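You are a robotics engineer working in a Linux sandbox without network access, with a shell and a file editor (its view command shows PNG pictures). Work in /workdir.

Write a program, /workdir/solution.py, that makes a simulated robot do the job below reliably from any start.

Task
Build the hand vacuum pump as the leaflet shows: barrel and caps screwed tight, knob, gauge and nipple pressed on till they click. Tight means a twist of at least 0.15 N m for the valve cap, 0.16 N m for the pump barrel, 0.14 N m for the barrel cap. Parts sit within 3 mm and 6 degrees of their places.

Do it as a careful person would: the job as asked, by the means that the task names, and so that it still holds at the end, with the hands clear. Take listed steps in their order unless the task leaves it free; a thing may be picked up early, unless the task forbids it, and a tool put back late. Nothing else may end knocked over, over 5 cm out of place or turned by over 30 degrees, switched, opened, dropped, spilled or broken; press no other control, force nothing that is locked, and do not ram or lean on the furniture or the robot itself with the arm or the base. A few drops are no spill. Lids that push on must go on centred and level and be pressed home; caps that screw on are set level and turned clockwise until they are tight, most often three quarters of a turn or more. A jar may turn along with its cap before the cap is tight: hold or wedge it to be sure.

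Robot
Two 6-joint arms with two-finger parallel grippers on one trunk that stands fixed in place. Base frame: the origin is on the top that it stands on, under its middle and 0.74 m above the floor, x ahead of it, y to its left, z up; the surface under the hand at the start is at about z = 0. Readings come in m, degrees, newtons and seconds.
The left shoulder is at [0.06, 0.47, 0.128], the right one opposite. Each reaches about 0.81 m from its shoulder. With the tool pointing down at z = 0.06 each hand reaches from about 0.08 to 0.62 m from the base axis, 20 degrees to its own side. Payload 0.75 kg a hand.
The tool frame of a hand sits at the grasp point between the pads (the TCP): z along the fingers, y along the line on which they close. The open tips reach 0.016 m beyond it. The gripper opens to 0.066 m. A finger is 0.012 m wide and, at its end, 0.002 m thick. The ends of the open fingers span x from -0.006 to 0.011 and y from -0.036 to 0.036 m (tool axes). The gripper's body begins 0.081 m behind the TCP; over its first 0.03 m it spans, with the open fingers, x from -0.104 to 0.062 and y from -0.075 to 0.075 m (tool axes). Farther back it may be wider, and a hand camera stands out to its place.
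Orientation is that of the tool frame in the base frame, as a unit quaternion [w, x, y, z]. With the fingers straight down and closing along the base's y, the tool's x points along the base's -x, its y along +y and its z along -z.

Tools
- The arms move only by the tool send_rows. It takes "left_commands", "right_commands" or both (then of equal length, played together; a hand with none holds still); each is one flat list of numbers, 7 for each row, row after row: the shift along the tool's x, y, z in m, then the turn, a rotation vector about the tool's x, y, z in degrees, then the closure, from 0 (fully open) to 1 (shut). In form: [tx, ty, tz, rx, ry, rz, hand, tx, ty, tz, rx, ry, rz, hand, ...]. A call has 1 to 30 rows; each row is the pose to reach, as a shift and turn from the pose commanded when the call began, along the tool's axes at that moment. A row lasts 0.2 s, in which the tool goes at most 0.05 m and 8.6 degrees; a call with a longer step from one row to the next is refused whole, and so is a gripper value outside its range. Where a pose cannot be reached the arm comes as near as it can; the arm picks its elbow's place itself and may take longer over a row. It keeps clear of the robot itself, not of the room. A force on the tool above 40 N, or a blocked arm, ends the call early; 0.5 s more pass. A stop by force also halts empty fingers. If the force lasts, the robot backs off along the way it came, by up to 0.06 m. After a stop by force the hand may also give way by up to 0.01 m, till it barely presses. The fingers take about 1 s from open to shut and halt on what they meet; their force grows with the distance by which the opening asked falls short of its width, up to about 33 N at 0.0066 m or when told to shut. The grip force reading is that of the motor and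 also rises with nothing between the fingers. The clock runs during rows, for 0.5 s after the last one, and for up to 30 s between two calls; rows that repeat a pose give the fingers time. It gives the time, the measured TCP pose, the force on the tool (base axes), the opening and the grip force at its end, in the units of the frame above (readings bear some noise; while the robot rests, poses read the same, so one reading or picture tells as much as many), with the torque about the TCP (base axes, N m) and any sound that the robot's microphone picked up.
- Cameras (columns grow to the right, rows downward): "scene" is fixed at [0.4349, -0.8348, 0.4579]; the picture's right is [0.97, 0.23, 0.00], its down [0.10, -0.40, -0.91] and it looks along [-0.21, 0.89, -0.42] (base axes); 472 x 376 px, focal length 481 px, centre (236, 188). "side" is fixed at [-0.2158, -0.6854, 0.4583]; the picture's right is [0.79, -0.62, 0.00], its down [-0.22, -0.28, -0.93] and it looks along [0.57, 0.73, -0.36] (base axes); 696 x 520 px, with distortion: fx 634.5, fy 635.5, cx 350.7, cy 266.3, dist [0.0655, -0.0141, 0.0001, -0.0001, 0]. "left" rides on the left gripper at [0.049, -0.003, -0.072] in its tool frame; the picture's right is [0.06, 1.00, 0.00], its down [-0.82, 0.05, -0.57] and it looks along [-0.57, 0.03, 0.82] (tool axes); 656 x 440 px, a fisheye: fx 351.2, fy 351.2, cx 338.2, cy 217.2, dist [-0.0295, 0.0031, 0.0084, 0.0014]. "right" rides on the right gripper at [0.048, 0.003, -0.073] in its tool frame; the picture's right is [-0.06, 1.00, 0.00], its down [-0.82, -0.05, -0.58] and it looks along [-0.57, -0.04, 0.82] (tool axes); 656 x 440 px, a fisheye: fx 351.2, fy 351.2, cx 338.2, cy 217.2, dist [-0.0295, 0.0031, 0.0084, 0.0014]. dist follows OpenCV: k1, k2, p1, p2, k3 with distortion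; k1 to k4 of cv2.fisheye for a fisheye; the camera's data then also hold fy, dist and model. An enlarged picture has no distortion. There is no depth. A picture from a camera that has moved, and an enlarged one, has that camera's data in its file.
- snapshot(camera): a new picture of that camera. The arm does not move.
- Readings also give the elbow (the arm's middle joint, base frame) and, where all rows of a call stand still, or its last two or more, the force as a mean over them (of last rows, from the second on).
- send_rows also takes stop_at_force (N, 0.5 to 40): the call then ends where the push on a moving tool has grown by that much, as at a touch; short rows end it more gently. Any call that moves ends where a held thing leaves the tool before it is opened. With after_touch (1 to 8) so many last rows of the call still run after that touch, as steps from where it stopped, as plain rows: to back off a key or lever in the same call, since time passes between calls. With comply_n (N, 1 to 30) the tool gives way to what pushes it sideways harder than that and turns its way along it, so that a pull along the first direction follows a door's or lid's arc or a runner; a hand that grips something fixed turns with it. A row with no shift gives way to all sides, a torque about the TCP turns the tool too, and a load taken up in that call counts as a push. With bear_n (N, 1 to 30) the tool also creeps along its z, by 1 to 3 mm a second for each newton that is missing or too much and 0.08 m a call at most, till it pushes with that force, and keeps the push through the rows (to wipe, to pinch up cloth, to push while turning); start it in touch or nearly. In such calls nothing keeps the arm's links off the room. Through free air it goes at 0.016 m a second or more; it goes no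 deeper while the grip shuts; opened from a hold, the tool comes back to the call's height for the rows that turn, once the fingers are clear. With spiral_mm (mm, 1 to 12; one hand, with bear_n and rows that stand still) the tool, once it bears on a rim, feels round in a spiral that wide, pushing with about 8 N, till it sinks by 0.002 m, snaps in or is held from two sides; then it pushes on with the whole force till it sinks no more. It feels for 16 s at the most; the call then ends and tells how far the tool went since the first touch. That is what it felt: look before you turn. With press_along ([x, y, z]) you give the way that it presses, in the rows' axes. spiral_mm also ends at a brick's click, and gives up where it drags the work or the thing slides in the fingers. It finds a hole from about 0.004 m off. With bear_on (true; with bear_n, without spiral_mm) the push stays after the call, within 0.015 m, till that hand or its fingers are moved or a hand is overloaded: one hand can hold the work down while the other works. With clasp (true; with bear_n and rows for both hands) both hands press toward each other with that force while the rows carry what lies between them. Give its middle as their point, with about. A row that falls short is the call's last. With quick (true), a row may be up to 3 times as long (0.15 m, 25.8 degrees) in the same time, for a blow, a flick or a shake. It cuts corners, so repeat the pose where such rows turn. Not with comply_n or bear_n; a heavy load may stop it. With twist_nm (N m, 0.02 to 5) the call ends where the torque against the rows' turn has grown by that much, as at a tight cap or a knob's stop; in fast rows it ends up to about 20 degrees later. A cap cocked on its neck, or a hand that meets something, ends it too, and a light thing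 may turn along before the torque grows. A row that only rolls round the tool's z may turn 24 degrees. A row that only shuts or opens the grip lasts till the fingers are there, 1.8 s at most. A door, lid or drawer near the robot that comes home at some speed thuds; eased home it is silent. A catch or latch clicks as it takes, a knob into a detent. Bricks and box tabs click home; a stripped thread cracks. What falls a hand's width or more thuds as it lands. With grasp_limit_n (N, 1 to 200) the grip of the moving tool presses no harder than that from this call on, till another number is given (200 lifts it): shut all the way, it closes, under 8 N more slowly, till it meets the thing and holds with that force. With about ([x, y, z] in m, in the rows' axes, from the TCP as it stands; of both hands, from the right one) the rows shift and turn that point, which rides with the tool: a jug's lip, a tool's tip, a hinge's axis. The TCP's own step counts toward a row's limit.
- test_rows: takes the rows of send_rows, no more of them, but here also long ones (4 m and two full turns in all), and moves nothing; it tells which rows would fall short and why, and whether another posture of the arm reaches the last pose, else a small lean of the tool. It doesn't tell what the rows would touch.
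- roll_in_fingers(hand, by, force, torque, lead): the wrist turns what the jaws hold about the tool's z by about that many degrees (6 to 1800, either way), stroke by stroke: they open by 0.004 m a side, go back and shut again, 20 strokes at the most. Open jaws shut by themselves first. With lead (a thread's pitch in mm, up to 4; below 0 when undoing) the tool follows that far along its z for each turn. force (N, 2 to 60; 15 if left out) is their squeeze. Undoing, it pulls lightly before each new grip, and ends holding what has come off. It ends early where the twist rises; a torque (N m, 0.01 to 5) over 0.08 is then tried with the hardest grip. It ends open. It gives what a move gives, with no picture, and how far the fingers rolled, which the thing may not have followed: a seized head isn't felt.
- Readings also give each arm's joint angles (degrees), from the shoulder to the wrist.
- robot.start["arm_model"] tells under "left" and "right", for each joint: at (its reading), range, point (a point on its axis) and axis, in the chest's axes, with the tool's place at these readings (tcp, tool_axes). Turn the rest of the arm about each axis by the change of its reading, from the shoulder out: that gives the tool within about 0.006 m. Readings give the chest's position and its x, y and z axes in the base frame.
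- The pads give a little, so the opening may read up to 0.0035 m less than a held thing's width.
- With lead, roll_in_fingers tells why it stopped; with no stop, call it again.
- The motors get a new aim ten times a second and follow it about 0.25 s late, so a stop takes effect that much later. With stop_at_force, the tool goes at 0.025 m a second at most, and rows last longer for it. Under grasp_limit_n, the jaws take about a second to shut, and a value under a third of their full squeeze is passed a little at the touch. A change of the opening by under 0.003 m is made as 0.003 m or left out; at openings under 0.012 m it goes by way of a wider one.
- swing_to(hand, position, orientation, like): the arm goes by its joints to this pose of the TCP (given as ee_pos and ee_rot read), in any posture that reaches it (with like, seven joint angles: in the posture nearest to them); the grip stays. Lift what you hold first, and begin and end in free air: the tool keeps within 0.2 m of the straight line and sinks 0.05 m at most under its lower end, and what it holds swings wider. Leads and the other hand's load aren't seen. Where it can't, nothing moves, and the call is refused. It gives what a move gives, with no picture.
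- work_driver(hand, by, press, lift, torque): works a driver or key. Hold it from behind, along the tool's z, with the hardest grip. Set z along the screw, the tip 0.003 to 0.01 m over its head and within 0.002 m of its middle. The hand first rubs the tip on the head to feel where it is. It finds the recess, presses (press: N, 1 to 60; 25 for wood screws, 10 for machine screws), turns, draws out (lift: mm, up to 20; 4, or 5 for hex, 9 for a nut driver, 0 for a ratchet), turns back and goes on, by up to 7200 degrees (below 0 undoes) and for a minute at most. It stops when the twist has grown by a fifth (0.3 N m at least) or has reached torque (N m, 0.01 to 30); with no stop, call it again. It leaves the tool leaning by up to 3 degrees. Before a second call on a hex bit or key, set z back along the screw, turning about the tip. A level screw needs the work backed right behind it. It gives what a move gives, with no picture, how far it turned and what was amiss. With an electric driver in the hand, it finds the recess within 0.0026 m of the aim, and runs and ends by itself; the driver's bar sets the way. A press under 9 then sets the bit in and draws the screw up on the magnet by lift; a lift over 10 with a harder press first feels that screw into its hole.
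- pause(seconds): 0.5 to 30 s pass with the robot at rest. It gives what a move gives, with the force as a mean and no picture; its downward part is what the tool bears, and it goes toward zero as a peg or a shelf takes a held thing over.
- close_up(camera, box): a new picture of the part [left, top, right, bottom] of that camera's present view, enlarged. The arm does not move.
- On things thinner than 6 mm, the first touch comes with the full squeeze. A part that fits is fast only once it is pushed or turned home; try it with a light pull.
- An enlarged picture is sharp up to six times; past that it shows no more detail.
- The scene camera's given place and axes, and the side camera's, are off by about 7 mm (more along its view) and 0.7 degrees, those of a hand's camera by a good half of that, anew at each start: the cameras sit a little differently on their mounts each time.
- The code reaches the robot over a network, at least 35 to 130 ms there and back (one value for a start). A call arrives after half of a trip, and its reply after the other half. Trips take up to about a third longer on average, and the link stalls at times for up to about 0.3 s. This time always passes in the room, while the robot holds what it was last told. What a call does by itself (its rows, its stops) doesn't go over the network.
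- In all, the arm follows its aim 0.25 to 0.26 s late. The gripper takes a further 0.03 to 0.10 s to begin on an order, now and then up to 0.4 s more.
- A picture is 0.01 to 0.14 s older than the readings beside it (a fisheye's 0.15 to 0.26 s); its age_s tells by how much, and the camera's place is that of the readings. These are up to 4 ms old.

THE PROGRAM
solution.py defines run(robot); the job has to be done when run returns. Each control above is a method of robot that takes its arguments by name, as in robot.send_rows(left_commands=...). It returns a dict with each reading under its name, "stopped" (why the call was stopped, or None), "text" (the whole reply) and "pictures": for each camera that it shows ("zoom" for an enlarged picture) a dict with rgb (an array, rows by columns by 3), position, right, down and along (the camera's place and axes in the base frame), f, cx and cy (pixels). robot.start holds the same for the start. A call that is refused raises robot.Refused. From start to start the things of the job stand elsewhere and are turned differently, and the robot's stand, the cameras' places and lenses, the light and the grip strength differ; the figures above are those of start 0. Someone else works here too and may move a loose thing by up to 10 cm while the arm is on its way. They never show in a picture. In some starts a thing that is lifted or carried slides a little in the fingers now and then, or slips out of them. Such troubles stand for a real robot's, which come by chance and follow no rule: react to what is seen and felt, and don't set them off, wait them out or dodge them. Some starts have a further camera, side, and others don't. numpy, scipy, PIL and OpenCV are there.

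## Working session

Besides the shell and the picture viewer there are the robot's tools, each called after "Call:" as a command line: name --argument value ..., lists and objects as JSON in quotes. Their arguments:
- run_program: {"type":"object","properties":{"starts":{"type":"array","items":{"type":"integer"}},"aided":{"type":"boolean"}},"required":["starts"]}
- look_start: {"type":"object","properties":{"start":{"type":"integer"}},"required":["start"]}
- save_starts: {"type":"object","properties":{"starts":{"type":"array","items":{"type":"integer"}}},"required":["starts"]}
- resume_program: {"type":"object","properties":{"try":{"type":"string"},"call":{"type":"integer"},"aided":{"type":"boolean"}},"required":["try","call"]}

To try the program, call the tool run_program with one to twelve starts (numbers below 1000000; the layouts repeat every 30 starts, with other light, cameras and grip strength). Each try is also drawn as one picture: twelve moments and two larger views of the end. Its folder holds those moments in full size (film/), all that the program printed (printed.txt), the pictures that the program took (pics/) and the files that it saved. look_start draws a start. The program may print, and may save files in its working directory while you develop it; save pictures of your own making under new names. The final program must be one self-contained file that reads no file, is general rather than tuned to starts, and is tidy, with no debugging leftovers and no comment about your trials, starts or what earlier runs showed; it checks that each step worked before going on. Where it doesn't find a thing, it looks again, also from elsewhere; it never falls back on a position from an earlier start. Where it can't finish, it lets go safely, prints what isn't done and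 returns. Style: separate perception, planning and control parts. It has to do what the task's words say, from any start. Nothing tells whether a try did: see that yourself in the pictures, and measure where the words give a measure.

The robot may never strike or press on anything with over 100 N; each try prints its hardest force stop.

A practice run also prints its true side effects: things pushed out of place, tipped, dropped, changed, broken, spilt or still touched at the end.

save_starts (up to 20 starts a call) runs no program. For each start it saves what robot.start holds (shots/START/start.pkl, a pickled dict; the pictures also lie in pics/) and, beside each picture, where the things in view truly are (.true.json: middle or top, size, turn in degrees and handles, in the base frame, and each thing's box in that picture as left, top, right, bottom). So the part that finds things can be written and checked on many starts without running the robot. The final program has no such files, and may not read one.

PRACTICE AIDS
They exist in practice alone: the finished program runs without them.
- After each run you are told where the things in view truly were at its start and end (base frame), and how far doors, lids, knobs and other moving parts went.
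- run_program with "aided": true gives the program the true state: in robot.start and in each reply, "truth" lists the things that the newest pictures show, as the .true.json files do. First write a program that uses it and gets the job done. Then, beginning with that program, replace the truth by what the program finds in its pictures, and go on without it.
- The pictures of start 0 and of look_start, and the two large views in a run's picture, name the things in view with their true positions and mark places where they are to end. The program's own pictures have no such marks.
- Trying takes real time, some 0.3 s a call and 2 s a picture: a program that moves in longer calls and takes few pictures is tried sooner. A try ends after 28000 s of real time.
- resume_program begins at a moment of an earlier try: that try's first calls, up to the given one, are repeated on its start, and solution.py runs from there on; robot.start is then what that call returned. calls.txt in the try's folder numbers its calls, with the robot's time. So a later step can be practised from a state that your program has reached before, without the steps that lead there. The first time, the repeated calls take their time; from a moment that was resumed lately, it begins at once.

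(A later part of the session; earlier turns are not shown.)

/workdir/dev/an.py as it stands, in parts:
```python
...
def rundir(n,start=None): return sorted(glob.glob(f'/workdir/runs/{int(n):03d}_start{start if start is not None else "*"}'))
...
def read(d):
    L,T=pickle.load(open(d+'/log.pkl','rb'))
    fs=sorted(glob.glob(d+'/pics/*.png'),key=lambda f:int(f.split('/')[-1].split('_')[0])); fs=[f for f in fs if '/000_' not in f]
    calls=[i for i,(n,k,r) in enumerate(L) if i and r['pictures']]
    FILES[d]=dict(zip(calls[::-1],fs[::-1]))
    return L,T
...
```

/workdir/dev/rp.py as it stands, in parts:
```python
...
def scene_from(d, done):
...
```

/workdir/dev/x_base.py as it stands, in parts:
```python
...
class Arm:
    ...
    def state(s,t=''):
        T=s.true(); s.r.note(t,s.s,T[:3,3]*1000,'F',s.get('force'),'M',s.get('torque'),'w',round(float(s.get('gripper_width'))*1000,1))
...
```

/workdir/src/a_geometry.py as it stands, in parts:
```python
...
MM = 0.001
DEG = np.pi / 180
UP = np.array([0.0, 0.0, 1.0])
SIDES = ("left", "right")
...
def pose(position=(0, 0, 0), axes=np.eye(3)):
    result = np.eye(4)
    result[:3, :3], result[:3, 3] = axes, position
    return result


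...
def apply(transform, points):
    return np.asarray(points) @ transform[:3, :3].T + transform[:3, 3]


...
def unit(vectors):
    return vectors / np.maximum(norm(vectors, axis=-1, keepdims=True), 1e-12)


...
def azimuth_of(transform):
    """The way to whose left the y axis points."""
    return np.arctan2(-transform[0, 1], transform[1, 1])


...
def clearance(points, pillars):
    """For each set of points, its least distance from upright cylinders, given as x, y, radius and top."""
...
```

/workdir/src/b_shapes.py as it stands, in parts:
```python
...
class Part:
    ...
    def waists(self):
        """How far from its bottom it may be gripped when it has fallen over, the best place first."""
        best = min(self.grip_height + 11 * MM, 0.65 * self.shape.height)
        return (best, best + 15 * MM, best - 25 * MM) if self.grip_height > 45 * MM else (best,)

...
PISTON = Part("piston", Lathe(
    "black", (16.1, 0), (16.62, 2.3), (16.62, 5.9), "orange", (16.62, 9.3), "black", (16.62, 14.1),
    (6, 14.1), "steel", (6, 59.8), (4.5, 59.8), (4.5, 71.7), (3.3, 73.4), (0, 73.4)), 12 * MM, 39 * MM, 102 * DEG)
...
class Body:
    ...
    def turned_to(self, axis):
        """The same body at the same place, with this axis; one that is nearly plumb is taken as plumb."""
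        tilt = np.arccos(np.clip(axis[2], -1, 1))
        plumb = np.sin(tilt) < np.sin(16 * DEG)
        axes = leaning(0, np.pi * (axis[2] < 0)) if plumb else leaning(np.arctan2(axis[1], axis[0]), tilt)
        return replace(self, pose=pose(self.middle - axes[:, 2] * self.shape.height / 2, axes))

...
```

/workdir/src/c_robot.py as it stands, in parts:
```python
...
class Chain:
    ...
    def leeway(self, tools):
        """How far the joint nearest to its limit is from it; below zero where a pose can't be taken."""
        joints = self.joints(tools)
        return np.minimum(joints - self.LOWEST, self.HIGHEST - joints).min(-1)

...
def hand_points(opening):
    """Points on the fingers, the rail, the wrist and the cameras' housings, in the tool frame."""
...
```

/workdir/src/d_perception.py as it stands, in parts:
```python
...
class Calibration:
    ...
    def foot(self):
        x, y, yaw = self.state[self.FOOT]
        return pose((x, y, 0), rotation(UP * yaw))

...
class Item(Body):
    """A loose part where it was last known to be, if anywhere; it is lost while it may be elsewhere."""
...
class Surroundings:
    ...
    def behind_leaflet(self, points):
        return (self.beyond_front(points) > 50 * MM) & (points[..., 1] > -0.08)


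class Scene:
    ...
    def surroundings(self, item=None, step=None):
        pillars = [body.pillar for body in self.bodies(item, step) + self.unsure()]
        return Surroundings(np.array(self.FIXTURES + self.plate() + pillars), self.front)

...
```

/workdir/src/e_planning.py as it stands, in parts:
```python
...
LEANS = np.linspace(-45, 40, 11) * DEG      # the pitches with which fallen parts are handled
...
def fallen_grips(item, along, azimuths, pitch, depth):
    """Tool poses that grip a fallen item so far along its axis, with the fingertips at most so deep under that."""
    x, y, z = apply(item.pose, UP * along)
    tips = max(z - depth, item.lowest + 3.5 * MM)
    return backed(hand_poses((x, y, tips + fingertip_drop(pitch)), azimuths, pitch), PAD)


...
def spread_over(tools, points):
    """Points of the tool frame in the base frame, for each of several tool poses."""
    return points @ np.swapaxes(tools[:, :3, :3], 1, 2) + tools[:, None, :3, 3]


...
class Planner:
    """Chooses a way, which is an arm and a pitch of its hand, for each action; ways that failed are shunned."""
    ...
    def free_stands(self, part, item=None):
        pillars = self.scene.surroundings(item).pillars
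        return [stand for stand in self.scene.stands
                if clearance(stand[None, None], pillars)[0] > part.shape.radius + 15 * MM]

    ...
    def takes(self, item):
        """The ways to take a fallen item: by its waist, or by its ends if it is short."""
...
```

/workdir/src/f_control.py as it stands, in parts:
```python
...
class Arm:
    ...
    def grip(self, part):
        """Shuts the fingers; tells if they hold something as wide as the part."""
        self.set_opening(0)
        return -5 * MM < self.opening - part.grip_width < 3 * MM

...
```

```bash
cd /workdir; cat src/c_robot.py src/f_control.py
```

```text
# ======================================================================================
# The robot: its arms' kinematics and its hands' shape
# ======================================================================================

FULL_OPENING = 66 * MM
POINTING_DOWN = np.diag([-1.0, 1.0, -1.0])
PAD = 8 * MM        # from the TCP to the middle of the fingers' ends, and from there to their tips


def hand_axes(azimuth, pitch):
    """Fingers that close level and point down, leaning by the pitch toward the azimuth."""
    return leaning(azimuth, -pitch) @ POINTING_DOWN


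def pitch_of(tool):
    return np.arctan2(-tool[2, 0], -tool[2, 2])


def fingertip_drop(pitch):
    """How far the fingers' lowest corner lies under the middle of their ends."""
    return PAD * np.cos(pitch) + 7 * MM * abs(np.sin(pitch))


def backed(tools, way):
    return tools @ pose(-UP * way)


class Chain:
    """An arm's joints: waist, shoulder, elbow, forearm roll, wrist and roll.  All zero is stretched ahead."""
    AXES = np.eye(3)[[2, 1, 1, 0, 1, 0]]
    STRETCHED = np.array([[0.0, 0, 1], [0, 1, 0], [-1, 0, 0]])
    LOWEST = np.array([-170, -150, 24, -110, 22, -168]) * DEG
    HIGHEST = np.array([170, -12, 150, 110, 120, 168]) * DEG

    def __init__(self, start, side):
        model = start["arm_model"][side]
        joints = np.array([model["point"][1], model["point"][3], model["point"][5], model["tcp"]])
        self.shoulder = joints[0] + start["chest position"]
        self.outward = np.sign(self.shoulder[1])
        self.upper_arm, self.forearm, self.hand = norm(np.diff(joints, axis=0), axis=1)

    def forward(self, joints):
        """The tool's pose, and how it shifts and turns with each joint."""
        axes, point, hinges, points = np.eye(3), self.shoulder, [], []
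        for angle, axis, link in zip(joints, self.AXES, (0, self.upper_arm, 0, self.forearm, 0, self.hand)):
            hinges.append(axes @ axis)
            points.append(point)
            axes = axes @ rotation(axis * angle)
            point = point + axes[:, 0] * link
        return pose(point, axes @ self.STRETCHED), np.hstack([np.cross(hinges, point - np.array(points)), hinges]).T

    def joints(self, tools):
        """The joint angles for tool poses; out of reach, the elbow's angle is zero."""
        wrist = tools[..., :3, 3] - self.hand * tools[..., :3, 2] - self.shoulder
        waist, span = np.arctan2(wrist[..., 1], wrist[..., 0]), norm(wrist, axis=-1)
        elbow = np.arccos(np.clip((span ** 2 - self.upper_arm ** 2 - self.forearm ** 2)
                                  / (2 * self.upper_arm * self.forearm), -1, 1))
        shoulder = -np.arcsin(wrist[..., 2] / span) - np.arctan2(
            self.forearm * np.sin(elbow), self.upper_arm + self.forearm * np.cos(elbow))
        rest = np.swapaxes(leaning(waist, shoulder + elbow), -1, -2) @ tools[..., :3, :3] @ self.STRETCHED.T
        return np.stack([waist, shoulder, elbow, np.arctan2(rest[..., 1, 0], -rest[..., 2, 0]),
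                         np.arccos(np.clip(rest[..., 0, 0], -1, 1)),
                         np.arctan2(rest[..., 0, 1], rest[..., 0, 2])], -1)

    def leeway(self, tools):
        """How far the joint nearest to its limit is from it; below zero where a pose can't be taken."""
        joints = self.joints(tools)
        return np.minimum(joints - self.LOWEST, self.HIGHEST - joints).min(-1)

    def elbow_swing(self, tools):
        """How far the upper arm's outer corner stands out to the side, beyond the shoulder."""
        joints = self.joints(tools)
        return self.outward * self.upper_arm * np.cos(joints[..., 1] - 11.3 * DEG) * np.sin(joints[..., 0])

    def forearm_points(self, tools):
        """Points on the underside of the wrist and the forearm."""
        waist, shoulder = self.joints(tools).T[:2, :, None]
        elbow = self.shoulder + self.upper_arm * (heading(waist[:, 0]) * np.cos(shoulder) - UP * np.sin(shoulder))
        wrist = tools[:, :3, 3] - self.hand * tools[:, :3, 2]
        return np.linspace(wrist, elbow, 10, axis=1) - 45 * MM * UP

    def bearing(self, points):
        offsets = np.asarray(points) - self.shoulder
        return np.arctan2(offsets[..., 1], offsets[..., 0])


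def finger_section(depth):
    """A finger's least x, greatest x and thickness, at a depth behind its tip."""
    knuckle = 7 * MM * (depth > 72 * MM)
    return -6 * MM - 0.1 * depth, 11 * MM + 0.1 * depth + knuckle, 3 * MM + 0.45 * depth


def hand_hides(points, eye, opening):
    """Which points lie behind the fingers, as seen from the hand's camera (all in the tool frame)."""
    rays = points - eye
    reach = np.minimum(1, 0.13 / norm(rays, axis=-1))
    hidden = np.zeros(points.shape[:-1], bool)
    for share in np.linspace(0.1, 1, 40):
        x, y, z = np.moveaxis(eye + rays * (reach * share)[..., None], -1, 0)
        least, greatest, thickness = finger_section(16 * MM - z)
        beside = abs(y) - opening / 2
        hidden |= ((z < 18 * MM) & (x > least - 2 * MM) & (x < greatest + 2 * MM)
                   & (beside > -0.5 * MM) & (beside < thickness + 2 * MM))
    return hidden


@functools.lru_cache(maxsize=32)
def hand_points(opening):
    """Points on the fingers, the rail, the wrist and the cameras' housings, in the tool frame."""
    points = []
    for depth in np.linspace(0, 97 * MM, 11):
        flare, thickness = min(0.25 * depth, 16 * MM), min(finger_section(depth)[2], 40 * MM)
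        points += [(x, side * (opening / 2 + y), 16 * MM - depth) for side in (-1, 1)
                   for x in np.linspace(-6 * MM - flare, 11 * MM + flare, 3) for y in (0, thickness)]
    boxes = [((-32, 28), (-75, 75), (-111, -81)), ((-35, 35), (-35, 35), (-220, -111)),
             ((-116, -50), (-25, 25), (-160, -92)), ((35, 62), (-13, 13), (-105, -59))]
    for box in boxes:
        grid = [np.linspace(least, greatest, (greatest - least) // 22 + 2) for least, greatest in box]
        points += [np.array(point) * MM for point in itertools.product(*grid)
                   if any(value in ends for value, ends in zip(point, box))]
    return np.array(points)
# ======================================================================================
# Control
# ======================================================================================

class Arm:
    """Moves one arm.  Tool poses are the true ones; only the rows are in the frame of the readings."""
    STIFFNESS = np.array([100, 265, 227, 60, 60, 10.4])     # N m per radian

    def __init__(self, robot, side, calibration):
        self.robot, self.side, self.calibration = robot, side, calibration
        self.chain = calibration.chains[side]
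        self.load = None            # the item in the fingers, with its pose in the tool frame
        self.heard_snap = False
        self.take_in(robot.start)
        self.command = self.read_tool
        self.closure = float(np.clip(1 - self.opening / FULL_OPENING, 0, 1))

    def take_in(self, reply):
        w, x, y, z = reply[f"{self.side}_ee_rot"]
        self.read_tool = pose(reply[f"{self.side}_ee_pos"], Rotation.from_quat([x, y, z, w]).as_matrix())
        self.read_joints = self.chain.joints(self.read_tool)
        self.opening = reply[f"{self.side}_gripper_width"]
        self.twist = -np.dot(reply[f"{self.side}_torque"], self.read_tool[:3, 2])
        self.heard_snap |= "snap" in str(reply.get("heard"))
        self.force = np.array(reply[f"{self.side}_force"])  #DEV

    @property
    def joints(self):
        return self.read_joints + self.calibration.offsets(self.side)

    @property
    def tool(self):
        return self.chain.forward(self.joints)[0]

    @property
    def is_empty(self):
        return self.opening < 2.5 * MM

    @property
    def room_to_slide(self):
        """How far the load may slide down before it leaves the fingers."""
        return max(0, apply(self.tool, self.load.hull())[:, 2].max() - apply(self.tool, UP * 2 * PAD)[2])

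    @property
    def slack(self):
        """How far friction holds each joint back; the shoulder's grows with the arm's reach."""
        reach = norm((backed(self.read_tool, self.chain.hand)[:3, 3] - self.chain.shoulder)[:2])
        return np.array([0.26, 1.4 * reach, 0.44, 0.03, 0.07, 0.22]) * DEG

    def view(self, picture):
        return self.calibration.place(View(picture, self.side, self.read_joints, self.read_tool, self.opening))

    def call(self, control, **arguments):
        try:
            return getattr(self.robot, control)(**arguments)
        except self.robot.Refused as refusal:
            raise Trouble(f"the robot refused a call: {refusal}")

    def wait(self, seconds=0.5):
        self.take_in(self.call("pause", seconds=seconds))

    def look(self):
        self.wait()
        return self.view(self.call("snapshot", camera=self.side)["pictures"][self.side])

    def look_closely(self, view, points):
        """An enlarged picture of the part of the present view in which these points lie."""
        pixels = view.pixels(points)
        size = np.clip(1.25 * np.ptp(pixels, axis=0).max(), 110, view.size[1])
        corner = np.clip((pixels.min(0) + pixels.max(0) - size) / 2, 0, view.size - size)
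        box = [int(value) for value in (*corner, *(corner + size))]
        return self.view(self.call("close_up", camera=self.side, box=box)["pictures"]["zoom"])

    def send(self, commands, **options):
        """Plays poses as rows, in as many calls as it takes.  Gives the reason of a stop, or None."""
        rows = []
        for first, last in zip([self.command, *commands], commands):
            shift, turn = np.split(motion_vector(inv(first) @ last), 2)
            only_rolls = norm(turn[:2]) < 0.1 * DEG and norm(shift) < 0.5 * MM
            count = int(max(norm(shift) / 0.045, norm(turn) / ((23 if only_rolls else 8.3) * DEG))) + 1
            rows += [between(first, last, (k + 1) / count) for k in range(count)]
        for batch in (rows[k:k + 30] for k in range(0, len(rows), 30)):
            steps = [motion_vector(inv(self.command) @ row) for row in batch]
            numbers = [float(value) for six in steps for value in (*six[:3], *six[3:] / DEG, self.closure)]
            reply = self.call("send_rows", **{f"{self.side}_commands": numbers}, **options)
            self.take_in(reply)
            self.command = self.read_tool if reply["stopped"] else batch[-1]
            if self.load and (self.is_empty or "left the tool" in str(reply["stopped"])):
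                raise Surprise(f"the {self.load.part.name} slipped out of the fingers")
            if reply["stopped"]:
                return reply["stopped"]
        return None

    def follow(self, tools, free=np.inf, push=0.0, **options):
        """Goes through poses, leading each joint by its slack and by what a push downward (N) bends it.
        A miss under the free distance tells of free air; it then corrects the belief about the commanded pose."""
        path, slack = np.vstack([self.joints, self.chain.joints(np.array(tools))]), self.slack
        if abs(np.diff(path, axis=0)).max() > 90 * DEG:
            raise Trouble("the arm can't follow this path")
        lead = np.clip(np.diff(path, axis=0) * len(tools) / (0.04 * DEG), -1, 1) * slack
        bend = self.chain.forward(path[-1])[1][2] * -push / self.STIFFNESS
        commands = path[1:] + lead + bend - self.calibration.offsets(self.side)
        expected = self.read_joints
        for command in commands:
            expected = np.clip(expected, command - slack, command + slack)
        stop = self.send([self.chain.forward(command)[0] for command in commands], **options)
        if not stop and distance(self.tool, tools[-1]) < free:
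            self.command = self.chain.forward(commands[-1] + 0.5 * (self.read_joints - expected))[0]
        return stop

    def glide(self, goal, step=4 * MM, **options):
        """Goes slowly and straight to a pose nearby."""
        start = self.tool
        shift, turn = np.split(motion_vector(inv(start) @ goal), 2)
        count = int(max(norm(shift), 0.1 * norm(turn)) / step) + 1
        stop = self.follow([between(start, goal, (k + 1) / count) for k in range(count)], **options)
        note('   glide', self.side, (self.tool - goal)[:3, 3] / MM, rotation_vector(self.tool[:3, :3] @ goal[:3, :3].T) / DEG, 'z %.1f' % (self.tool[2, 3] / MM), 'F', self.force, stop or '')  #DEV
        return stop

    def approach(self, goal):
        """Goes along the fingers to a pose, in ever shorter steps, each of which mends the error of the last."""
        start = self.tool
        stations = [backed(goal, way) for way in np.array([40, 24, 12, 5]) * MM if way < distance(start, goal) - 3 * MM]
        for station in stations + [goal]:
            for _ in range(3):
                stop = self.glide(station)
                if stop or distance(self.tool, station) < (2.5 if station is goal else 6) * MM:
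                    break
            if stop or distance(self.tool, station) > 6 * MM:
                self.glide(start, free=0)
                raise Trouble("the fingers met something")

    def press(self, above, force, floor=0.0):
        """Pushes down on the plumb line of a pose for as long as the hand sinks and is over the floor."""
        aim = above.copy()
        while True:
            height = self.tool[2, 3]
            self.follow([raised(aim, height - aim[2, 3] - depth) for depth in (MM, 2 * MM)], free=0, push=force)
            note('   press', force, 'z %.1f' % (self.tool[2, 3] / MM), (self.tool - above)[:2, 3] / MM, 'F', self.force, 'w %.1f' % (self.opening / MM), self.heard_snap)  #DEV
            aim[:2, 3] += 0.6 * (above - self.tool)[:2, 3]
            if self.tool[2, 3] > height - MM or self.tool[2, 3] < floor:
                return

    def press_till_snap(self, above, forces, floor):
        for force in forces:
            if not self.heard_snap and self.tool[2, 3] > floor:
                self.press(above, force, floor)

    def turn_till(self, twist, tools):
        """Goes through poses one by one; tells if the twist against the turn passed this on the way."""
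        for tool in tools:
            self.follow([tool], free=0)
            note('    tighten %.0f %.2f' % (azimuth_of(self.tool) / DEG, self.twist))  #DEV
            if self.twist > twist:
                return True
        return False

    def set_opening(self, opening):
        self.closure = float(np.clip(1 - opening / FULL_OPENING, 0, 1))
        self.send([self.command])

    def grip(self, part):
        """Shuts the fingers; tells if they hold something as wide as the part."""
        self.set_opening(0)
        return -5 * MM < self.opening - part.grip_width < 3 * MM

    def let_go(self, part):
        """Stops pushing and opens the fingers."""
        self.glide(raised(self.tool, 0.5 * MM), free=0)
        self.load = None
        self.set_opening(part.opening)

    def back_off(self, part):
        self.glide(backed(self.tool, way_out(part, pitch_of(self.tool)) + 25 * MM), step=7 * MM)

    def lower(self, bottom, heights):
        """Lowers the load through heights over a pose till something bears it."""
        for height in heights:
            goal = raised(bottom, height) @ inv(self.load.pose)
            self.glide(goal, free=3.5 * MM)
            if (self.tool - goal)[2, 3] > 4.5 * MM:
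                break


class Arms:
    """Takes the arms through free air, one at a time."""

    def __init__(self, robot, scene):
        self.scene, self.parked = scene, set()
        self.by_side = {side: Arm(robot, side, scene.calibration) for side in SIDES}
        self.active = None

    def __getitem__(self, side):
        return self.by_side[side]

    def __iter__(self):
        return iter(self.by_side.values())

    def travel(self, arm, goal):
        points = hand_points(arm.opening)
        if arm.load:
            points = np.vstack([points, arm.load.hull(), arm.load.hull() - arm.room_to_slide * arm.tool[2, :3]])
        stop = arm.follow(plan_route(arm.chain, arm.tool, goal, points, self.scene.surroundings()))
        note('move', arm.side, goal[:3, 3] / MM, 'az %.0f' % (azimuth_of(goal) / DEG), (arm.tool - goal)[:3, 3] / MM)  #DEV
        if stop or distance(arm.tool, goal) > 25 * MM:
            raise Trouble(f"the {arm.side} arm didn't get where it was sent")

    def park(self, arm):
        if arm not in self.parked:
            self.travel(arm, pose((0.28, 0.45 * arm.chain.outward, 0.26), hand_axes(0, 0)))
            self.parked.add(arm)

    def move(self, arm, goal):
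        for other in self:
            if other is not arm:
                self.park(other)
        self.parked.discard(arm)
        self.active = arm
        self.travel(arm, goal)
```

```bash
cd /workdir; cat src/d_perception.py
```

```text
# ======================================================================================
# Perception
# ======================================================================================

# Ranges of tint (green to purple), warmth (blue to orange) and brightness.
COLOURS = {
    "green": ((-1, -0.06), (-0.2, 0.13), (0, 255)),
    "red": ((0.15, 1), (0.1, 1), (0, 255)),
    "blue": ((-0.04, 1), (-1, -0.07), (0, 255)),
    "brass": ((-0.25, -0.03), (0.27, 1), (0, 255)),
    "orange": ((0.03, 0.15), (0.33, 1), (0, 255)),
    "cream": ((-0.07, 0), (0, 0.18), (70, 255)),
    "steel": ((-0.03, 0.03), (-0.04, 0.22), (55, 255)),
    "coil": ((-0.03, 0.03), (-0.04, 0.15), (40, 210)),
    "white": ((-0.03, 0.02), (-0.05, 0.1), (120, 255)),
    "black": ((-0.04, 0.04), (-0.05, 0.15), (0, 105)),
}
VIVID = {"green", "red", "blue", "brass"}


def likeness(colour, rgb):
    """How much picture values look like a named colour, from 0 to 1."""
    red, green, blue = np.moveaxis(rgb, -1, 0)
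    total = red + green + blue
    traits = (red - 2 * green + blue) / (total + 24), (red - blue) / (total + 24), total / 3
    result = 1
    for trait, (least, most), fade in zip(traits, COLOURS[colour], (0.05, 0.07, 40)):
        result = result * ramp(np.minimum(trait - least, most - trait), -fade, 0)
    return result


def sample(image, pixels):
    values = cv2.remap(image, pixels.reshape(-1, pixels.shape[-2], 2).astype(np.float32), None, cv2.INTER_LINEAR)
    return values.reshape(pixels.shape[:-1] + image.shape[2:])


class View:
    """A picture of a hand's camera.  The calibration gives it the poses of its tool and its camera."""

    def __init__(self, picture, side, joints, read_tool, opening):
        self.rgb = picture["rgb"].astype(np.float32)
        self.side, self.joints, self.opening = side, joints, opening
        axes = orthonormal(np.array([picture["right"], picture["down"], picture["along"]]).T)
        self.mount = inv(read_tool) @ pose(picture["position"], axes)
        self.focus = np.array([picture["f"], picture.get("fy", picture["f"])])
        self.centre = np.array([picture["cx"], picture["cy"]]) - 0.5
        self.size = np.array(self.rgb.shape[1::-1])
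        self.fisheye = np.r_[1, picture["dist"]] if picture.get("model") == "fisheye" else None
        self.tool = self.camera = None

    @property
    def eye(self):
        return self.camera[:3, 3]

    def pixels(self, points):
        local = apply(inv(self.camera), points)
        if self.fisheye is None:
            return local[..., :2] / np.maximum(local[..., 2:], 1e-4) * self.focus + self.centre
        aside = np.maximum(norm(local[..., :2], axis=-1, keepdims=True), 1e-9)
        angle = np.minimum(np.arctan2(aside, local[..., 2:]), 1.4)
        return local[..., :2] / aside * angle * np.polyval(self.fisheye[::-1], angle ** 2) * self.focus + self.centre

    def shows(self, points, blockers=()):
        """Which points are in the picture and behind neither the fingers nor one of the blockers."""
        pixels, back = self.pixels(points), inv(self.tool)
        shown = ((pixels > 3) & (pixels < self.size - 4)).all(-1)
        shown[shown] = ~hand_hides(apply(back, points[shown]), apply(back, self.eye), self.opening)
        for blocker in blockers:
            shown[shown] = ~blocker.hides(points[shown], self.eye)
        return shown

    def crossings(self, marks):
        """The pixels of outline points, and the outward ways across the outline in the picture."""
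        pixels = self.pixels(marks.points)
        across = unit(self.pixels(marks.points + 1e-4 * marks.along) - pixels)[:, ::-1] * [1, -1]
        outward = self.pixels(marks.points + 1e-4 * marks.outward) - pixels
        return pixels, across * np.where((outward * across).sum(1, keepdims=True) < 0, -1, 1)

    def grain(self, blur=0.7):
        """The edges' doubled directions in the picture, of length 1 where they are clear."""
        light = np.log(cv2.GaussianBlur(self.rgb, (0, 0), blur) + 20)
        dx, dy = cv2.Sobel(light, -1, 1, 0) / 8, cv2.Sobel(light, -1, 0, 1) / 8
        xx, xy, yy = (cv2.GaussianBlur(product.sum(2), (0, 0), blur) for product in (dx * dx, dx * dy, dy * dy))
        return np.stack([xx - yy, 2 * xy], -1) / (xx + yy + (0.021 / blur) ** 2)[..., None]

    def edges_across(self, pixels, across, colours, reach):
        """The offsets and strengths of the edges within reach of each point, on its way across."""
        grain = max(1.0, reach / 10)
        offsets = np.arange(-np.ceil(reach / grain) - 3, np.ceil(reach / grain) + 3.1, 0.5) * grain
        path = pixels[:, None] + offsets[:, None] * across[:, None]
        aside = (across[:, ::-1] * [grain, -grain])[:, None]
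        rgb = sum(sample(self.rgb, path + k * aside) for k in (-1, 0, 1)) / 3
        light = (rgb / 255) ** 2.2
        change = norm(light[:, 7:-3] - light[:, 3:-7], axis=2)
        before, peak, after = change[:, :-2], change[:, 1:-1], change[:, 2:]
        inside, outside = rgb[:, 2:-10], rgb[:, 10:-2]
        contrast = norm(rgb[:, 8:-4] - rgb[:, 4:-8], axis=2)
        strength = contrast / (contrast + 8 + 0.1 * (inside + outside).mean(2))
        for colour in () if self.fisheye is None else VIVID.intersection(colours):
            own = colours == colour
            strength[own] *= likeness(colour, inside[own]) * (1 - 0.9 * likeness(colour, outside[own]))
        is_edge = (peak >= before) & (peak > after)
        refined = grain / 4 * (before - after) / np.minimum(before - 2 * peak + after, -1e-9)
        return offsets[6:-6] + refined * is_edge, strength ** 2 * is_edge


@dataclass
class Fit:
    pose: np.ndarray
    information: np.ndarray     # about small motions in the fitted thing's own frame
    support: float              # the share of its visible outline that has an edge under it
    length: int                 # the number of outline points in view


def fit_outline(view, thing, guess, prior, reaches, blockers=(), start=None):
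    """Moves a thing from a guessed pose, or from a better start, till its outline lies on the picture's edges.
    The prior is the guess's covariance; the edges are sought within ever shorter reaches (mm)."""
    fitted, stiffness = guess if start is None else start, inv(prior)
    for reach in np.array(reaches) * MM:
        marks = thing.outline(apply(inv(fitted), view.eye))
        marks = marks[view.shows(apply(fitted, marks.points), blockers)].thinned(600)
        if len(marks) < 12:
            return Fit(guess, stiffness, 0.0, 0)
        placed = marks.moved(fitted)
        pixels, across = view.crossings(placed)
        slopes = np.stack([((view.pixels(placed.points + 1e-5 * axis) - pixels) * across).sum(1) / 1e-5
                           for axis in fitted[:3, :3].T], 1)
        slopes = np.hstack([slopes, np.cross(marks.points, slopes)])
        reach = max(2.5, reach * view.focus[0] / np.median(norm(placed.points - view.eye, axis=1)))
        offsets, strengths = view.edges_across(pixels, across, marks.colour, reach)
        so_far, change = motion_vector(inv(guess) @ fitted), np.zeros(6)
        for spread in np.geomspace(reach / 2, reach / 4, 5):
            weights = strengths * np.exp(-0.5 * ((offsets - (slopes @ change)[:, None]) / spread) ** 2)
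            total = weights.sum(1)
            wanted, trust = (weights * offsets).sum(1) / (total + 1e-9), total / (total + 0.05)
            weighted = slopes.T * trust / (2 * spread) ** 2
            information = weighted @ slopes + stiffness
            change = np.linalg.solve(information, weighted @ wanted - stiffness @ so_far)
        fitted = fitted @ motion(change)
    trace('fit', view=view, pixels=view.pixels(apply(fitted, marks.points)), trust=trust, colour=marks.colour)  #DEV
    return Fit(fitted, information, trust.mean(), len(marks))


def with_windings(outline, spots):
    """An outline, together with as many points on a coil's windings."""
    return Marks.join([outline, spots[spots.colour == "coil"].thinned(len(outline))])


def expected_grain(view, marks):
    """The doubled directions of the edges at these points.  A coil's are faint, so they count for more."""
    x, y = view.crossings(marks)[1].T
    return np.array([x * x - y * y, 2 * x * y]) * np.where(marks.colour == "coil", 1.1, 1)


def resemblance(view, body, blockers=()):
    """How well the picture's edges and colours match those of a body, from 0 to 1."""
    outline, spots = (marks[view.shows(marks.points, blockers)]
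                      for marks in (body.outline(view.eye), body.spots(view.eye)))
    if len(outline) < 12 or not len(spots):
        return 0.0
    outline = with_windings(outline, spots)
    blur = max(0.7, 0.22 * MM * view.focus[0] / norm(body.middle - view.eye))
    grain = sample(view.grain(blur), view.pixels(outline.points)[None])[0]
    edges = (grain * expected_grain(view, outline).T).sum(1).mean()
    rgb = sample(view.rgb, view.pixels(spots.points)[None])[0]
    colours = sum(likeness(name, rgb[spots.colour == name]).sum() for name in set(spots.colour)) / len(spots)
    trace('resemblance', edges=edges, colours=colours)  #DEV
    return edges * min(1, colours / 0.55)


def spread_of(shifts, turns):
    """A covariance from spreads in mm and in degrees."""
    return np.diag(np.r_[np.broadcast_to(shifts, 3) * MM, np.broadcast_to(turns, 3) * DEG] ** 2)


class Ground:
    """A view, carried onto a level plane under its camera."""
    TILE = 48 * MM
    SHIFTS = np.stack(np.meshgrid(*[np.arange(-TILE / 2, TILE / 2, 1.5 * MM)] * 2), -1).reshape(-1, 2)

    def __init__(self, view, height, cell):
        self.view, self.height, self.cell = view, height, cell
        reach = max(0.3, 1.5 * (view.eye[2] - height))
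        self.origin = view.eye[:2] - reach
        steps = np.arange(0, 2 * reach, cell)
        x, y = np.meshgrid(self.origin[0] + steps, self.origin[1] + steps)
        self.points = np.stack([x, y, np.full_like(x, height)], -1)
        self.pixels = view.pixels(self.points)
        every = max(1, round(4 * MM / cell))
        shown = view.shows(self.points[::every, ::every]).astype(np.float32)
        self.shown = cv2.resize(shown, x.shape, interpolation=cv2.INTER_NEAREST)
        self.rgb, self.colours = sample(view.rgb, self.pixels), {}

    def colour(self, name):
        if name not in self.colours:
            self.colours[name] = likeness(name, self.rgb) * self.shown
        return self.colours[name]

    def grain(self):
        """The view's grain and, as a third layer, what is shown."""
        return np.dstack([sample(self.view.grain(), self.pixels), np.ones_like(self.shown)]) * self.shown[..., None]

    def tiles(self):
        """The middles of the squares of the worktop that the camera sees steeply enough."""
        every, eye = round(self.TILE / self.cell), self.view.eye
        shown = cv2.blur(self.shown, (every, every))[::every, ::every] > 0.1
        return [middle for middle in self.points[::every, ::every][shown]
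                if 0.02 < middle[0] < 0.62 and abs(middle[1]) < 0.6 and norm(middle[:2] - eye[:2]) < 1.15 * eye[2]]

    def cells(self, points):
        """The cells behind points, for each level shift of theirs."""
        eye = self.view.eye
        scale = ((eye[2] - self.height) / (eye[2] - points[:, 2]))[:, None, None]
        return ((points[:, None, :2] - eye[:2] + self.SHIFTS) * scale + eye[:2] - self.origin) / self.cell

    def best_near(self, shape, place):
        """The score and the body that the picture best shows, shifted level from a place."""
        eye = apply(inv(place), self.view.eye)
        outline, spots = appearance(shape, round(np.arccos(eye[2] / norm(eye)) / (4 * DEG)), round(np.log(norm(eye)) / 0.1))
        facing = place @ pose(axes=rotation(UP * np.arctan2(eye[1], eye[0])))
        outline, spots = outline.moved(facing), spots.moved(facing)
        grain, expected = sample(self.grain, self.cells(outline.points)), expected_grain(self.view, outline)
        shown = grain[..., 2].mean(0)
        edges = (expected[0] @ grain[..., 0] + expected[1] @ grain[..., 1]) / len(outline)
        cells = self.cells(spots.points)
        colours = sum(sample(self.colour(name), cells[spots.colour == name]).sum(0)
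                      for name in set(spots.colour)) / len(spots)
        scores = edges * np.minimum(1, colours / (shown + 1e-6) / 0.7) / np.maximum(shown, 0.85) * (shown > 0.6)
        return scores.max(), Body(shape, pose([*self.SHIFTS[scores.argmax()], 0]) @ place)

    def search(self, shape, places):
        """The bodies that the picture may show near these places, with their scores, the likeliest first."""
        found = [self.best_near(shape, place) for place in places]
        return sorted([entry for entry in found if entry[0] > 0.38], key=lambda entry: -entry[0])


@functools.cache
def appearance(shape, slant, remoteness):
    """A few outline points and spots of a body, at a slant in steps of 4 degrees and a distance in steps of 10 %."""
    eye = np.exp(0.1 * remoteness) * np.array([np.sin(slant * 4 * DEG), 0, np.cos(slant * 4 * DEG)])
    spots = shape.spots(eye).thinned(24)
    return with_windings(shape.outline(eye).thinned(56), spots), spots


def search_stray(ground, part, scene):
    """The likeliest few bodies for a part that may stand, lie or lean on the table or on anything else."""
    shape, tiles, chosen = part.shape, ground.tiles(), []
    tiles += [(x, y, PLATE[2]) for x, y, _ in tiles if clearance(np.array([[[x, y, 0]]]), scene.plate())[0] < 30 * MM]
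    stances = [(0, 0), (0, np.pi), *((azimuth, part.lying) for azimuth in np.arange(0, 360, 15) * DEG)]
    places = [shape.resting(tile, *stance) for tile in tiles for stance in stances]
    places += [pose((x, y, top)) for x, y, _, top in (body.pillar for body in scene.bodies()) if top < 0.12]
    for _, body in ground.search(shape, places):
        if len(chosen) < 5 and not scene.is_taken(body) and not any(
                norm(body.middle - other.middle) < 15 * MM and abs(body.axis @ other.axis) > 0.85 for other in chosen):
            chosen.append(body)
    for body in chosen:
        axes = [body.pose[:3, :3] @ leaning(*lean)[:, 2]
                for lean in itertools.product(np.arange(0, 360, 45) * DEG, np.array([10, 20, 32, 45]) * DEG)]
        leaners = [raised(other.pose, body.lowest - other.lowest) for other in map(body.turned_to, axes)]
        found = ground.search(shape, leaners) + [(ground.best_near(shape, body.pose)[0] + 0.05, body)]
        yield max(found, key=lambda entry: entry[0])[1]


def plausible_pose(body, view):
    """The pose of a body that was measured in a view: plumb if nearly so, and no farther off than the table."""
    body, sight = body.turned_to(body.axis), view.eye - body.middle
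    return pose(sight * max(0, -body.lowest) / sight[2]) @ body.pose


def search_foot(view):
    """Rough poses of the foot, by its green plate and its two rings, the likelier one first."""
    ground = Ground(view, PLATE[2], 4 * MM)
    green, rings = ground.colour("green"), ground.colour("red") - ground.colour("blue")
    x, y = np.meshgrid(*[np.arange(-33, 34) * ground.cell] * 2)
    best = []
    for yaw in np.arange(0, 360, 5) * DEG:
        local = np.stack([x, y, 0 * x], -1) @ rotation(UP * yaw)
        beyond = (abs(local) - PLATE)[..., :2].max(-1)
        on_in, on_out = (norm(local - site, axis=-1) < Foot.RING for site, _ in Foot.RINGS)
        plate, border = (beyond < 0) & ~on_in & ~on_out, (beyond > 0) & (beyond < 16 * MM)
        score = (cv2.filter2D(green, -1, 1.5 * plate - border, borderType=cv2.BORDER_CONSTANT)
                 - cv2.filter2D(ground.shown, -1, 0.5 * plate, borderType=cv2.BORDER_CONSTANT)
                 + cv2.filter2D(rings, -1, 3.0 * on_in - 3.0 * on_out, borderType=cv2.BORDER_CONSTANT))
        cell = np.unravel_index(score.argmax(), score.shape)
        best.append((score[cell] / plate.sum(), yaw, ground.points[cell] * [1, 1, 0]))
    score, yaw, position = max(best, key=lambda entry: entry[0])
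    note('search_foot', view.side, round(float(score), 2), position, yaw / DEG)  #DEV
    return [pose(position, rotation(UP * angle)) for angle in (yaw, yaw + np.pi)] if score > 0.3 else []


def fit_foot(view, scene, blockers):
    """The best fit of the foot, or None.  Unless it shows clearly where it is expected, it is sought all over."""
    guesses = [scene.calibration.foot] if scene.calibration.knows_foot else []
    prior, reaches = 4 * scene.calibration.doubt(view) + spread_of(2, 0.3), (20, 12, 8, 4, 2, 1, 0.5)
    fits = [fit_outline(view, scene.foot, guess, prior, reaches[2:], blockers) for guess in guesses]
    support = fits[0].support if fits else 0
    if support < 0.5:
        prior = prior + spread_of((20, 20, 0), (0, 0, 10))
        others = [fit_outline(view, scene.foot, guess, prior, reaches, blockers) for guess in guesses + search_foot(view)]
        note('foot weak', [(round(float(f.support), 2), f.length) for f in fits + others])  #DEV
        fits += [fit for fit in others if fit.support > support + 0.06]
    good = [fit for fit in fits if fit.support > 0.34 and fit.length > 150]
    return max(good, key=lambda fit: fit.support, default=None)


class Calibration:
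    """A Kalman filter over each arm's joint offsets, each camera's place on its hand, and the foot's pose."""
    JOINTS = {"left": slice(0, 6), "right": slice(12, 18)}
    MOUNT = {"left": slice(6, 12), "right": slice(18, 24)}
    FOOT = slice(24, 27)
    ARM_SPREAD = np.r_[np.array([0.7, 0.7, 0.9, 2.2, 2.2, 2.2]) * DEG, [3.5 * MM] * 3, [0.35 * DEG] * 3]

    def __init__(self, chains):
        self.chains = chains
        self.state, self.covariance = np.zeros(27), np.diag(np.r_[self.ARM_SPREAD, self.ARM_SPREAD, 1, 1, 1] ** 2)

    def offsets(self, side):
        return self.state[self.JOINTS[side]]

    @property
    def foot(self):
        x, y, yaw = self.state[self.FOOT]
        return pose((x, y, 0), rotation(UP * yaw))

    @property
    def knows_foot(self):
        return self.covariance[self.FOOT, self.FOOT][0, 0] < 0.1

    def place(self, view):
        view.tool = self.chains[view.side].forward(view.joints + self.offsets(view.side))[0]
        view.camera = view.tool @ motion(self.state[self.MOUNT[view.side]]) @ view.mount
        return view

    def loosen_foot(self, shift, turn):
        self.covariance[self.FOOT, self.FOOT] += np.diag([shift, shift, turn]) ** 2

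    def loosen_arm(self, side):
        entries = np.r_[self.JOINTS[side], self.MOUNT[side]]
        self.covariance[entries, entries] += self.ARM_SPREAD ** 2

    def sensitivity(self, view):
        """How the foot seems to move, in its own frame, with each error of the state."""
        tool, jacobian = self.chains[view.side].forward(view.joints + self.offsets(view.side))
        back, result = inv(self.foot), np.zeros((6, len(self.state)))
        result[:, self.JOINTS[view.side]] = -adjoint(back @ pose(tool[:3, 3])) @ jacobian
        result[:, self.MOUNT[view.side]] = -adjoint(back @ tool)
        result[np.ix_([0, 1, 5], range(24, 27))] = back[:3, :3]
        return result

    def doubt(self, view):
        """The covariance of where the foot will appear in this view."""
        sensitivity = self.sensitivity(view)
        return sensitivity @ self.covariance @ sensitivity.T

    def update(self, view, fit):
        """Takes in a fit of the foot.  One that is far from what was expected tells that the foot has moved,
        or, if it is off the table's plane, that the arm's calibration is wrong."""
        seen, noise = inv(view.camera) @ fit.pose, inv(fit.information) + spread_of(0.3, 0.17)
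        miss = motion_vector(inv(self.foot) @ fit.pose)

        def surprise(entries):
            return miss[entries] @ np.linalg.solve((self.doubt(view) + noise)[entries, entries], miss[entries])

        note('foot', view.side, 'support %.2f n %d' % (fit.support, fit.length), 'miss', miss[:3] / MM, miss[3:] / DEG, 'surprise %.0f %.0f' % (surprise(slice(6)), surprise(slice(2, 5))))  #DEV
        if surprise(slice(2, 5)) > 90:
            self.loosen_arm(view.side)
        if surprise(slice(6)) > 50:
            self.loosen_foot(2 * norm(miss[:2]), 2 * abs(miss[5]))
            self.state[self.FOOT] += [*(fit.pose - self.foot)[:2, 3], miss[5]]
        for joints in self.JOINTS.values():
            self.covariance[joints, joints] += np.eye(6) * (0.02 * DEG) ** 2
        before = self.state.copy()
        for _ in range(4):
            sensitivity = self.sensitivity(view)
            miss = motion_vector(inv(self.foot) @ self.place(view).camera @ seen)
            gain = self.covariance @ sensitivity.T @ inv(self.doubt(view) + noise)
            self.state = before + gain @ (miss + sensitivity @ (self.state - before))
        self.covariance = self.covariance - gain @ sensitivity @ self.covariance
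        self.place(view)


@dataclass(eq=False)
class Item(Body):
    """A loose part where it was last known to be, if anywhere; it is lost while it may be elsewhere."""
    part: Part
    lost: bool = False


@dataclass
class Surroundings:
    pillars: np.ndarray         # upright cylinders to keep clear of, as rows of x, y, radius and top
    front: float                # the x that the hands had better stay short of; the leaflet's stand rises beyond it

    def beyond_front(self, points):
        """How far points are beyond the front, which leans back as the leaflet does."""
        return points[..., 0] - 0.7 * points[..., 2] - self.front

    def behind_leaflet(self, points):
        return (self.beyond_front(points) > 50 * MM) & (points[..., 1] > -0.08)


class Scene:
    """What is known to be on the table."""
    FIXTURES = [(-0.02, 0, 0.06, 1), *((0.06, y, radius, top) for y in (-0.47, 0.47)
                                       for radius, top in ((0.11, 0.03), (0.07, 0.2)))]

    def __init__(self, calibration):
        self.calibration, self.foot = calibration, Foot()
        self.items = [Item(step.part.shape, None, step.part, lost=True) for step in STEPS]
        self.stands = []        # level places where parts stood at first
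        self.front = 0.44

    def site(self, step, height, azimuth=0.0):
        """The pose of a part at a step's site."""
        return pose(apply(self.calibration.foot, step.site + UP * height), rotation(UP * azimuth))

    def found(self, part=None):
        return [item for item in self.items if part in (None, item.part) and not item.lost]

    def lost(self, part=None):
        return [item for item in self.items if part in (None, item.part) and item.lost]

    def unsure(self):
        """The lost items whose last place is known."""
        return [item for item in self.lost() if item.pose is not None]

    def bodies(self, item=None, step=None):
        """All round things in known places, except an item and what stands at a step's site."""
        built = [Body(body.shape, self.calibration.foot @ body.pose) for body in self.foot.bodies + self.foot.loose_bodies
                 if self.calibration.knows_foot and (not step or norm(body.pose[:2, 3] - step.site[:2]) > MM)]
        return [other for other in self.found() if other is not item] + built

    def plate(self):
        return [(*apply(self.calibration.foot, [x, y, 0])[:2], 25 * MM, PLATE[2]) for x in np.arange(-2, 3) * 39 * MM
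                for y in np.arange(-1, 2) * 38 * MM if self.calibration.knows_foot]

    def surroundings(self, item=None, step=None):
        pillars = [body.pillar for body in self.bodies(item, step) + self.unsure()]
        return Surroundings(np.array(self.FIXTURES + self.plate() + pillars), self.front)

    def is_taken(self, body):
        """Whether something else is where this body's middle would be."""
        pillars = self.plate() + [other.pillar for other in self.bodies()]
        return clearance(body.middle[None, None], pillars)[0] < 4 * MM or self.surroundings().behind_leaflet(body.middle)

    def lacks(self, part, body):
        """Whether such a part is missing and could stand there."""
        return bool(self.lost(part)) and self.air_under(body) > -TRAY_RIM

    def add(self, part, body):
        item = self.lost(part)[0]
        item.pose, item.lost = body.pose, False

    def take_stock(self, sightings):
        """Fills the gaps with the best of some doubtful sightings, and notes where the parts stand."""
        for _, part, body in sorted(sightings, key=lambda sighting: -sighting[0]):
            if self.lacks(part, body):
                self.add(part, body)
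        if len(self.found()) < len(self.items) / 2:
            raise Trouble("the parts weren't found")
        self.front = sorted(item.middle[0] for item in self.found())[-2] + 0.03
        for item in self.found():
            if self.surroundings().behind_leaflet(item.middle):
                item.pose, item.lost = None, True
        self.stands = [item.pose[:3, 3] for item in self.found()]

    def air_under(self, body):
        """How far a body is over the trays' rims and over whatever stands under it."""
        x, y, radius, _ = body.pillar
        pillars = self.surroundings().pillars
        under = norm(pillars[:, :2] - (x, y), axis=1) < pillars[:, 2] + radius
        return body.lowest - pillars[under, 3].max(initial=TRAY_RIM)

    def drop(self, part, place):
        """Takes in a part that has left the fingers: it is lost, somewhere near what lies under it."""
        fall = max(0, self.air_under(Body(part.shape, place)))
        self.items.append(Item(part.shape, raised(place, -fall), part, lost=True))
        return self.items[-1]

    def doubt_near(self, body):
        """A body has fallen, and may have knocked the parts near it away."""
        for item in self.found():
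            item.lost = norm((item.middle - body.middle)[:2]) < 0.15

    def fitted(self, step):
        """The body that sits unfastened at a step's site, if any.  A part lost right there is taken to sit there."""
        for item in self.unsure():
            if item.part is step.part and norm((item.pose - self.site(step, 0))[:2, 3]) < 25 * MM:
                self.items.remove(item)
                height = np.clip(item.lowest, step.rest, step.clear)
                self.foot.loose_bodies.append(Body(item.shape, pose(step.site + UP * height)))
                break
        return next((body for body in self.foot.loose_bodies if body.shape is step.part.shape), None)

    def unfit(self, step, place=None):
        """The part at a step's site is loose again: in a known place, or else lost."""
        body = self.fitted(step)
        self.foot.loose_bodies.remove(body)
        self.items.append(Item(body.shape, self.calibration.foot @ body.pose if place is None else place,
                               step.part, lost=place is None))

    def settle(self, step):
        """The part at a step's site is home."""
        body = self.fitted(step)
        body.pose[2, 3] = step.home
        if step.fastening != "set":
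            self.foot.loose_bodies.remove(body)
            self.foot.bodies.append(body)
```

```bash
cd /workdir/dev; cat > rp3.py <<'EOF'
from rp import *
sc=scene_from(rundir(38,163)[0],7); sc.front=0.426
print([(i.part.name,(i.middle/MM).round().tolist()) for i in sc.items]); print(np.array(sc.stands)/MM)
print('foot', sc.calibration.foot[:2,3]/MM, sc.calibration.state[26]/DEG)
part=PISTON
L,T=read(rundir(38,163)[0])
for n,k,r in L[::-1]:
    ts=[t for t in r.get('truth',[]) or [] if t['name']=='piston']
    if ts: print(ts); break
it=Item(part.shape,pose(np.array([424,-121,12])*MM-UP*part.shape.height/2),part).turned_to(unit(np.array([.83,.51,-.21]))); sc.items.append(it)
print('lowest',it.lowest/MM, 'local', apply(inv(sc.calibration.foot), [it.pose[:3,3], apply(it.pose,UP*part.shape.height)])/MM)
pl=Planner(sc,None)
print('free',np.array(pl.free_stands(part,it))/MM)
for t in sorted(pl.takes(it),key=lambda t:t.cost)[:10]: print(t.way[0],t.way[1]/DEG,t.cost,azimuth_of(t.grip)/DEG,t.grip[:3,3]/MM)
sur=sc.surroundings(it)
for side in SIDES:
  ch=pl.chains[side]
  for pitch in LEANS:
    for az in it.azimuth+np.array([0,np.pi]):
        g=fallen_grips(it,part.waists[0],az,pitch,1.5*MM)
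        pts=spread_over(g,hand_points(part.opening))
        rooms=[clearance(pts,p[None])[0] for p in sur.pillars]
        print(side,'%.0f az %.0f'%(pitch/DEG,az/DEG),'leeway %.0f'%(ch.leeway(g)[0]/DEG),'room %.1f'%(min(rooms)/MM), (sur.pillars[np.argmin(rooms)]/MM).round(), 'low %.1f'%(pts[...,2].min()/MM), sur.behind_leaflet(pts).any())
EOF
PYTHONPATH=. python3 rp3.py
```

```text
Traceback (most recent call last):
  File "/workdir/dev/rp3.py", line 1, in <module>
    from rp import *
  File "/workdir/dev/rp.py", line 2, in <module>
    from an import *
  File "/workdir/dev/an.py", line 2, in <module>
    import load,pickle,glob,cv2
ModuleNotFoundError: No module named 'cv2'
```

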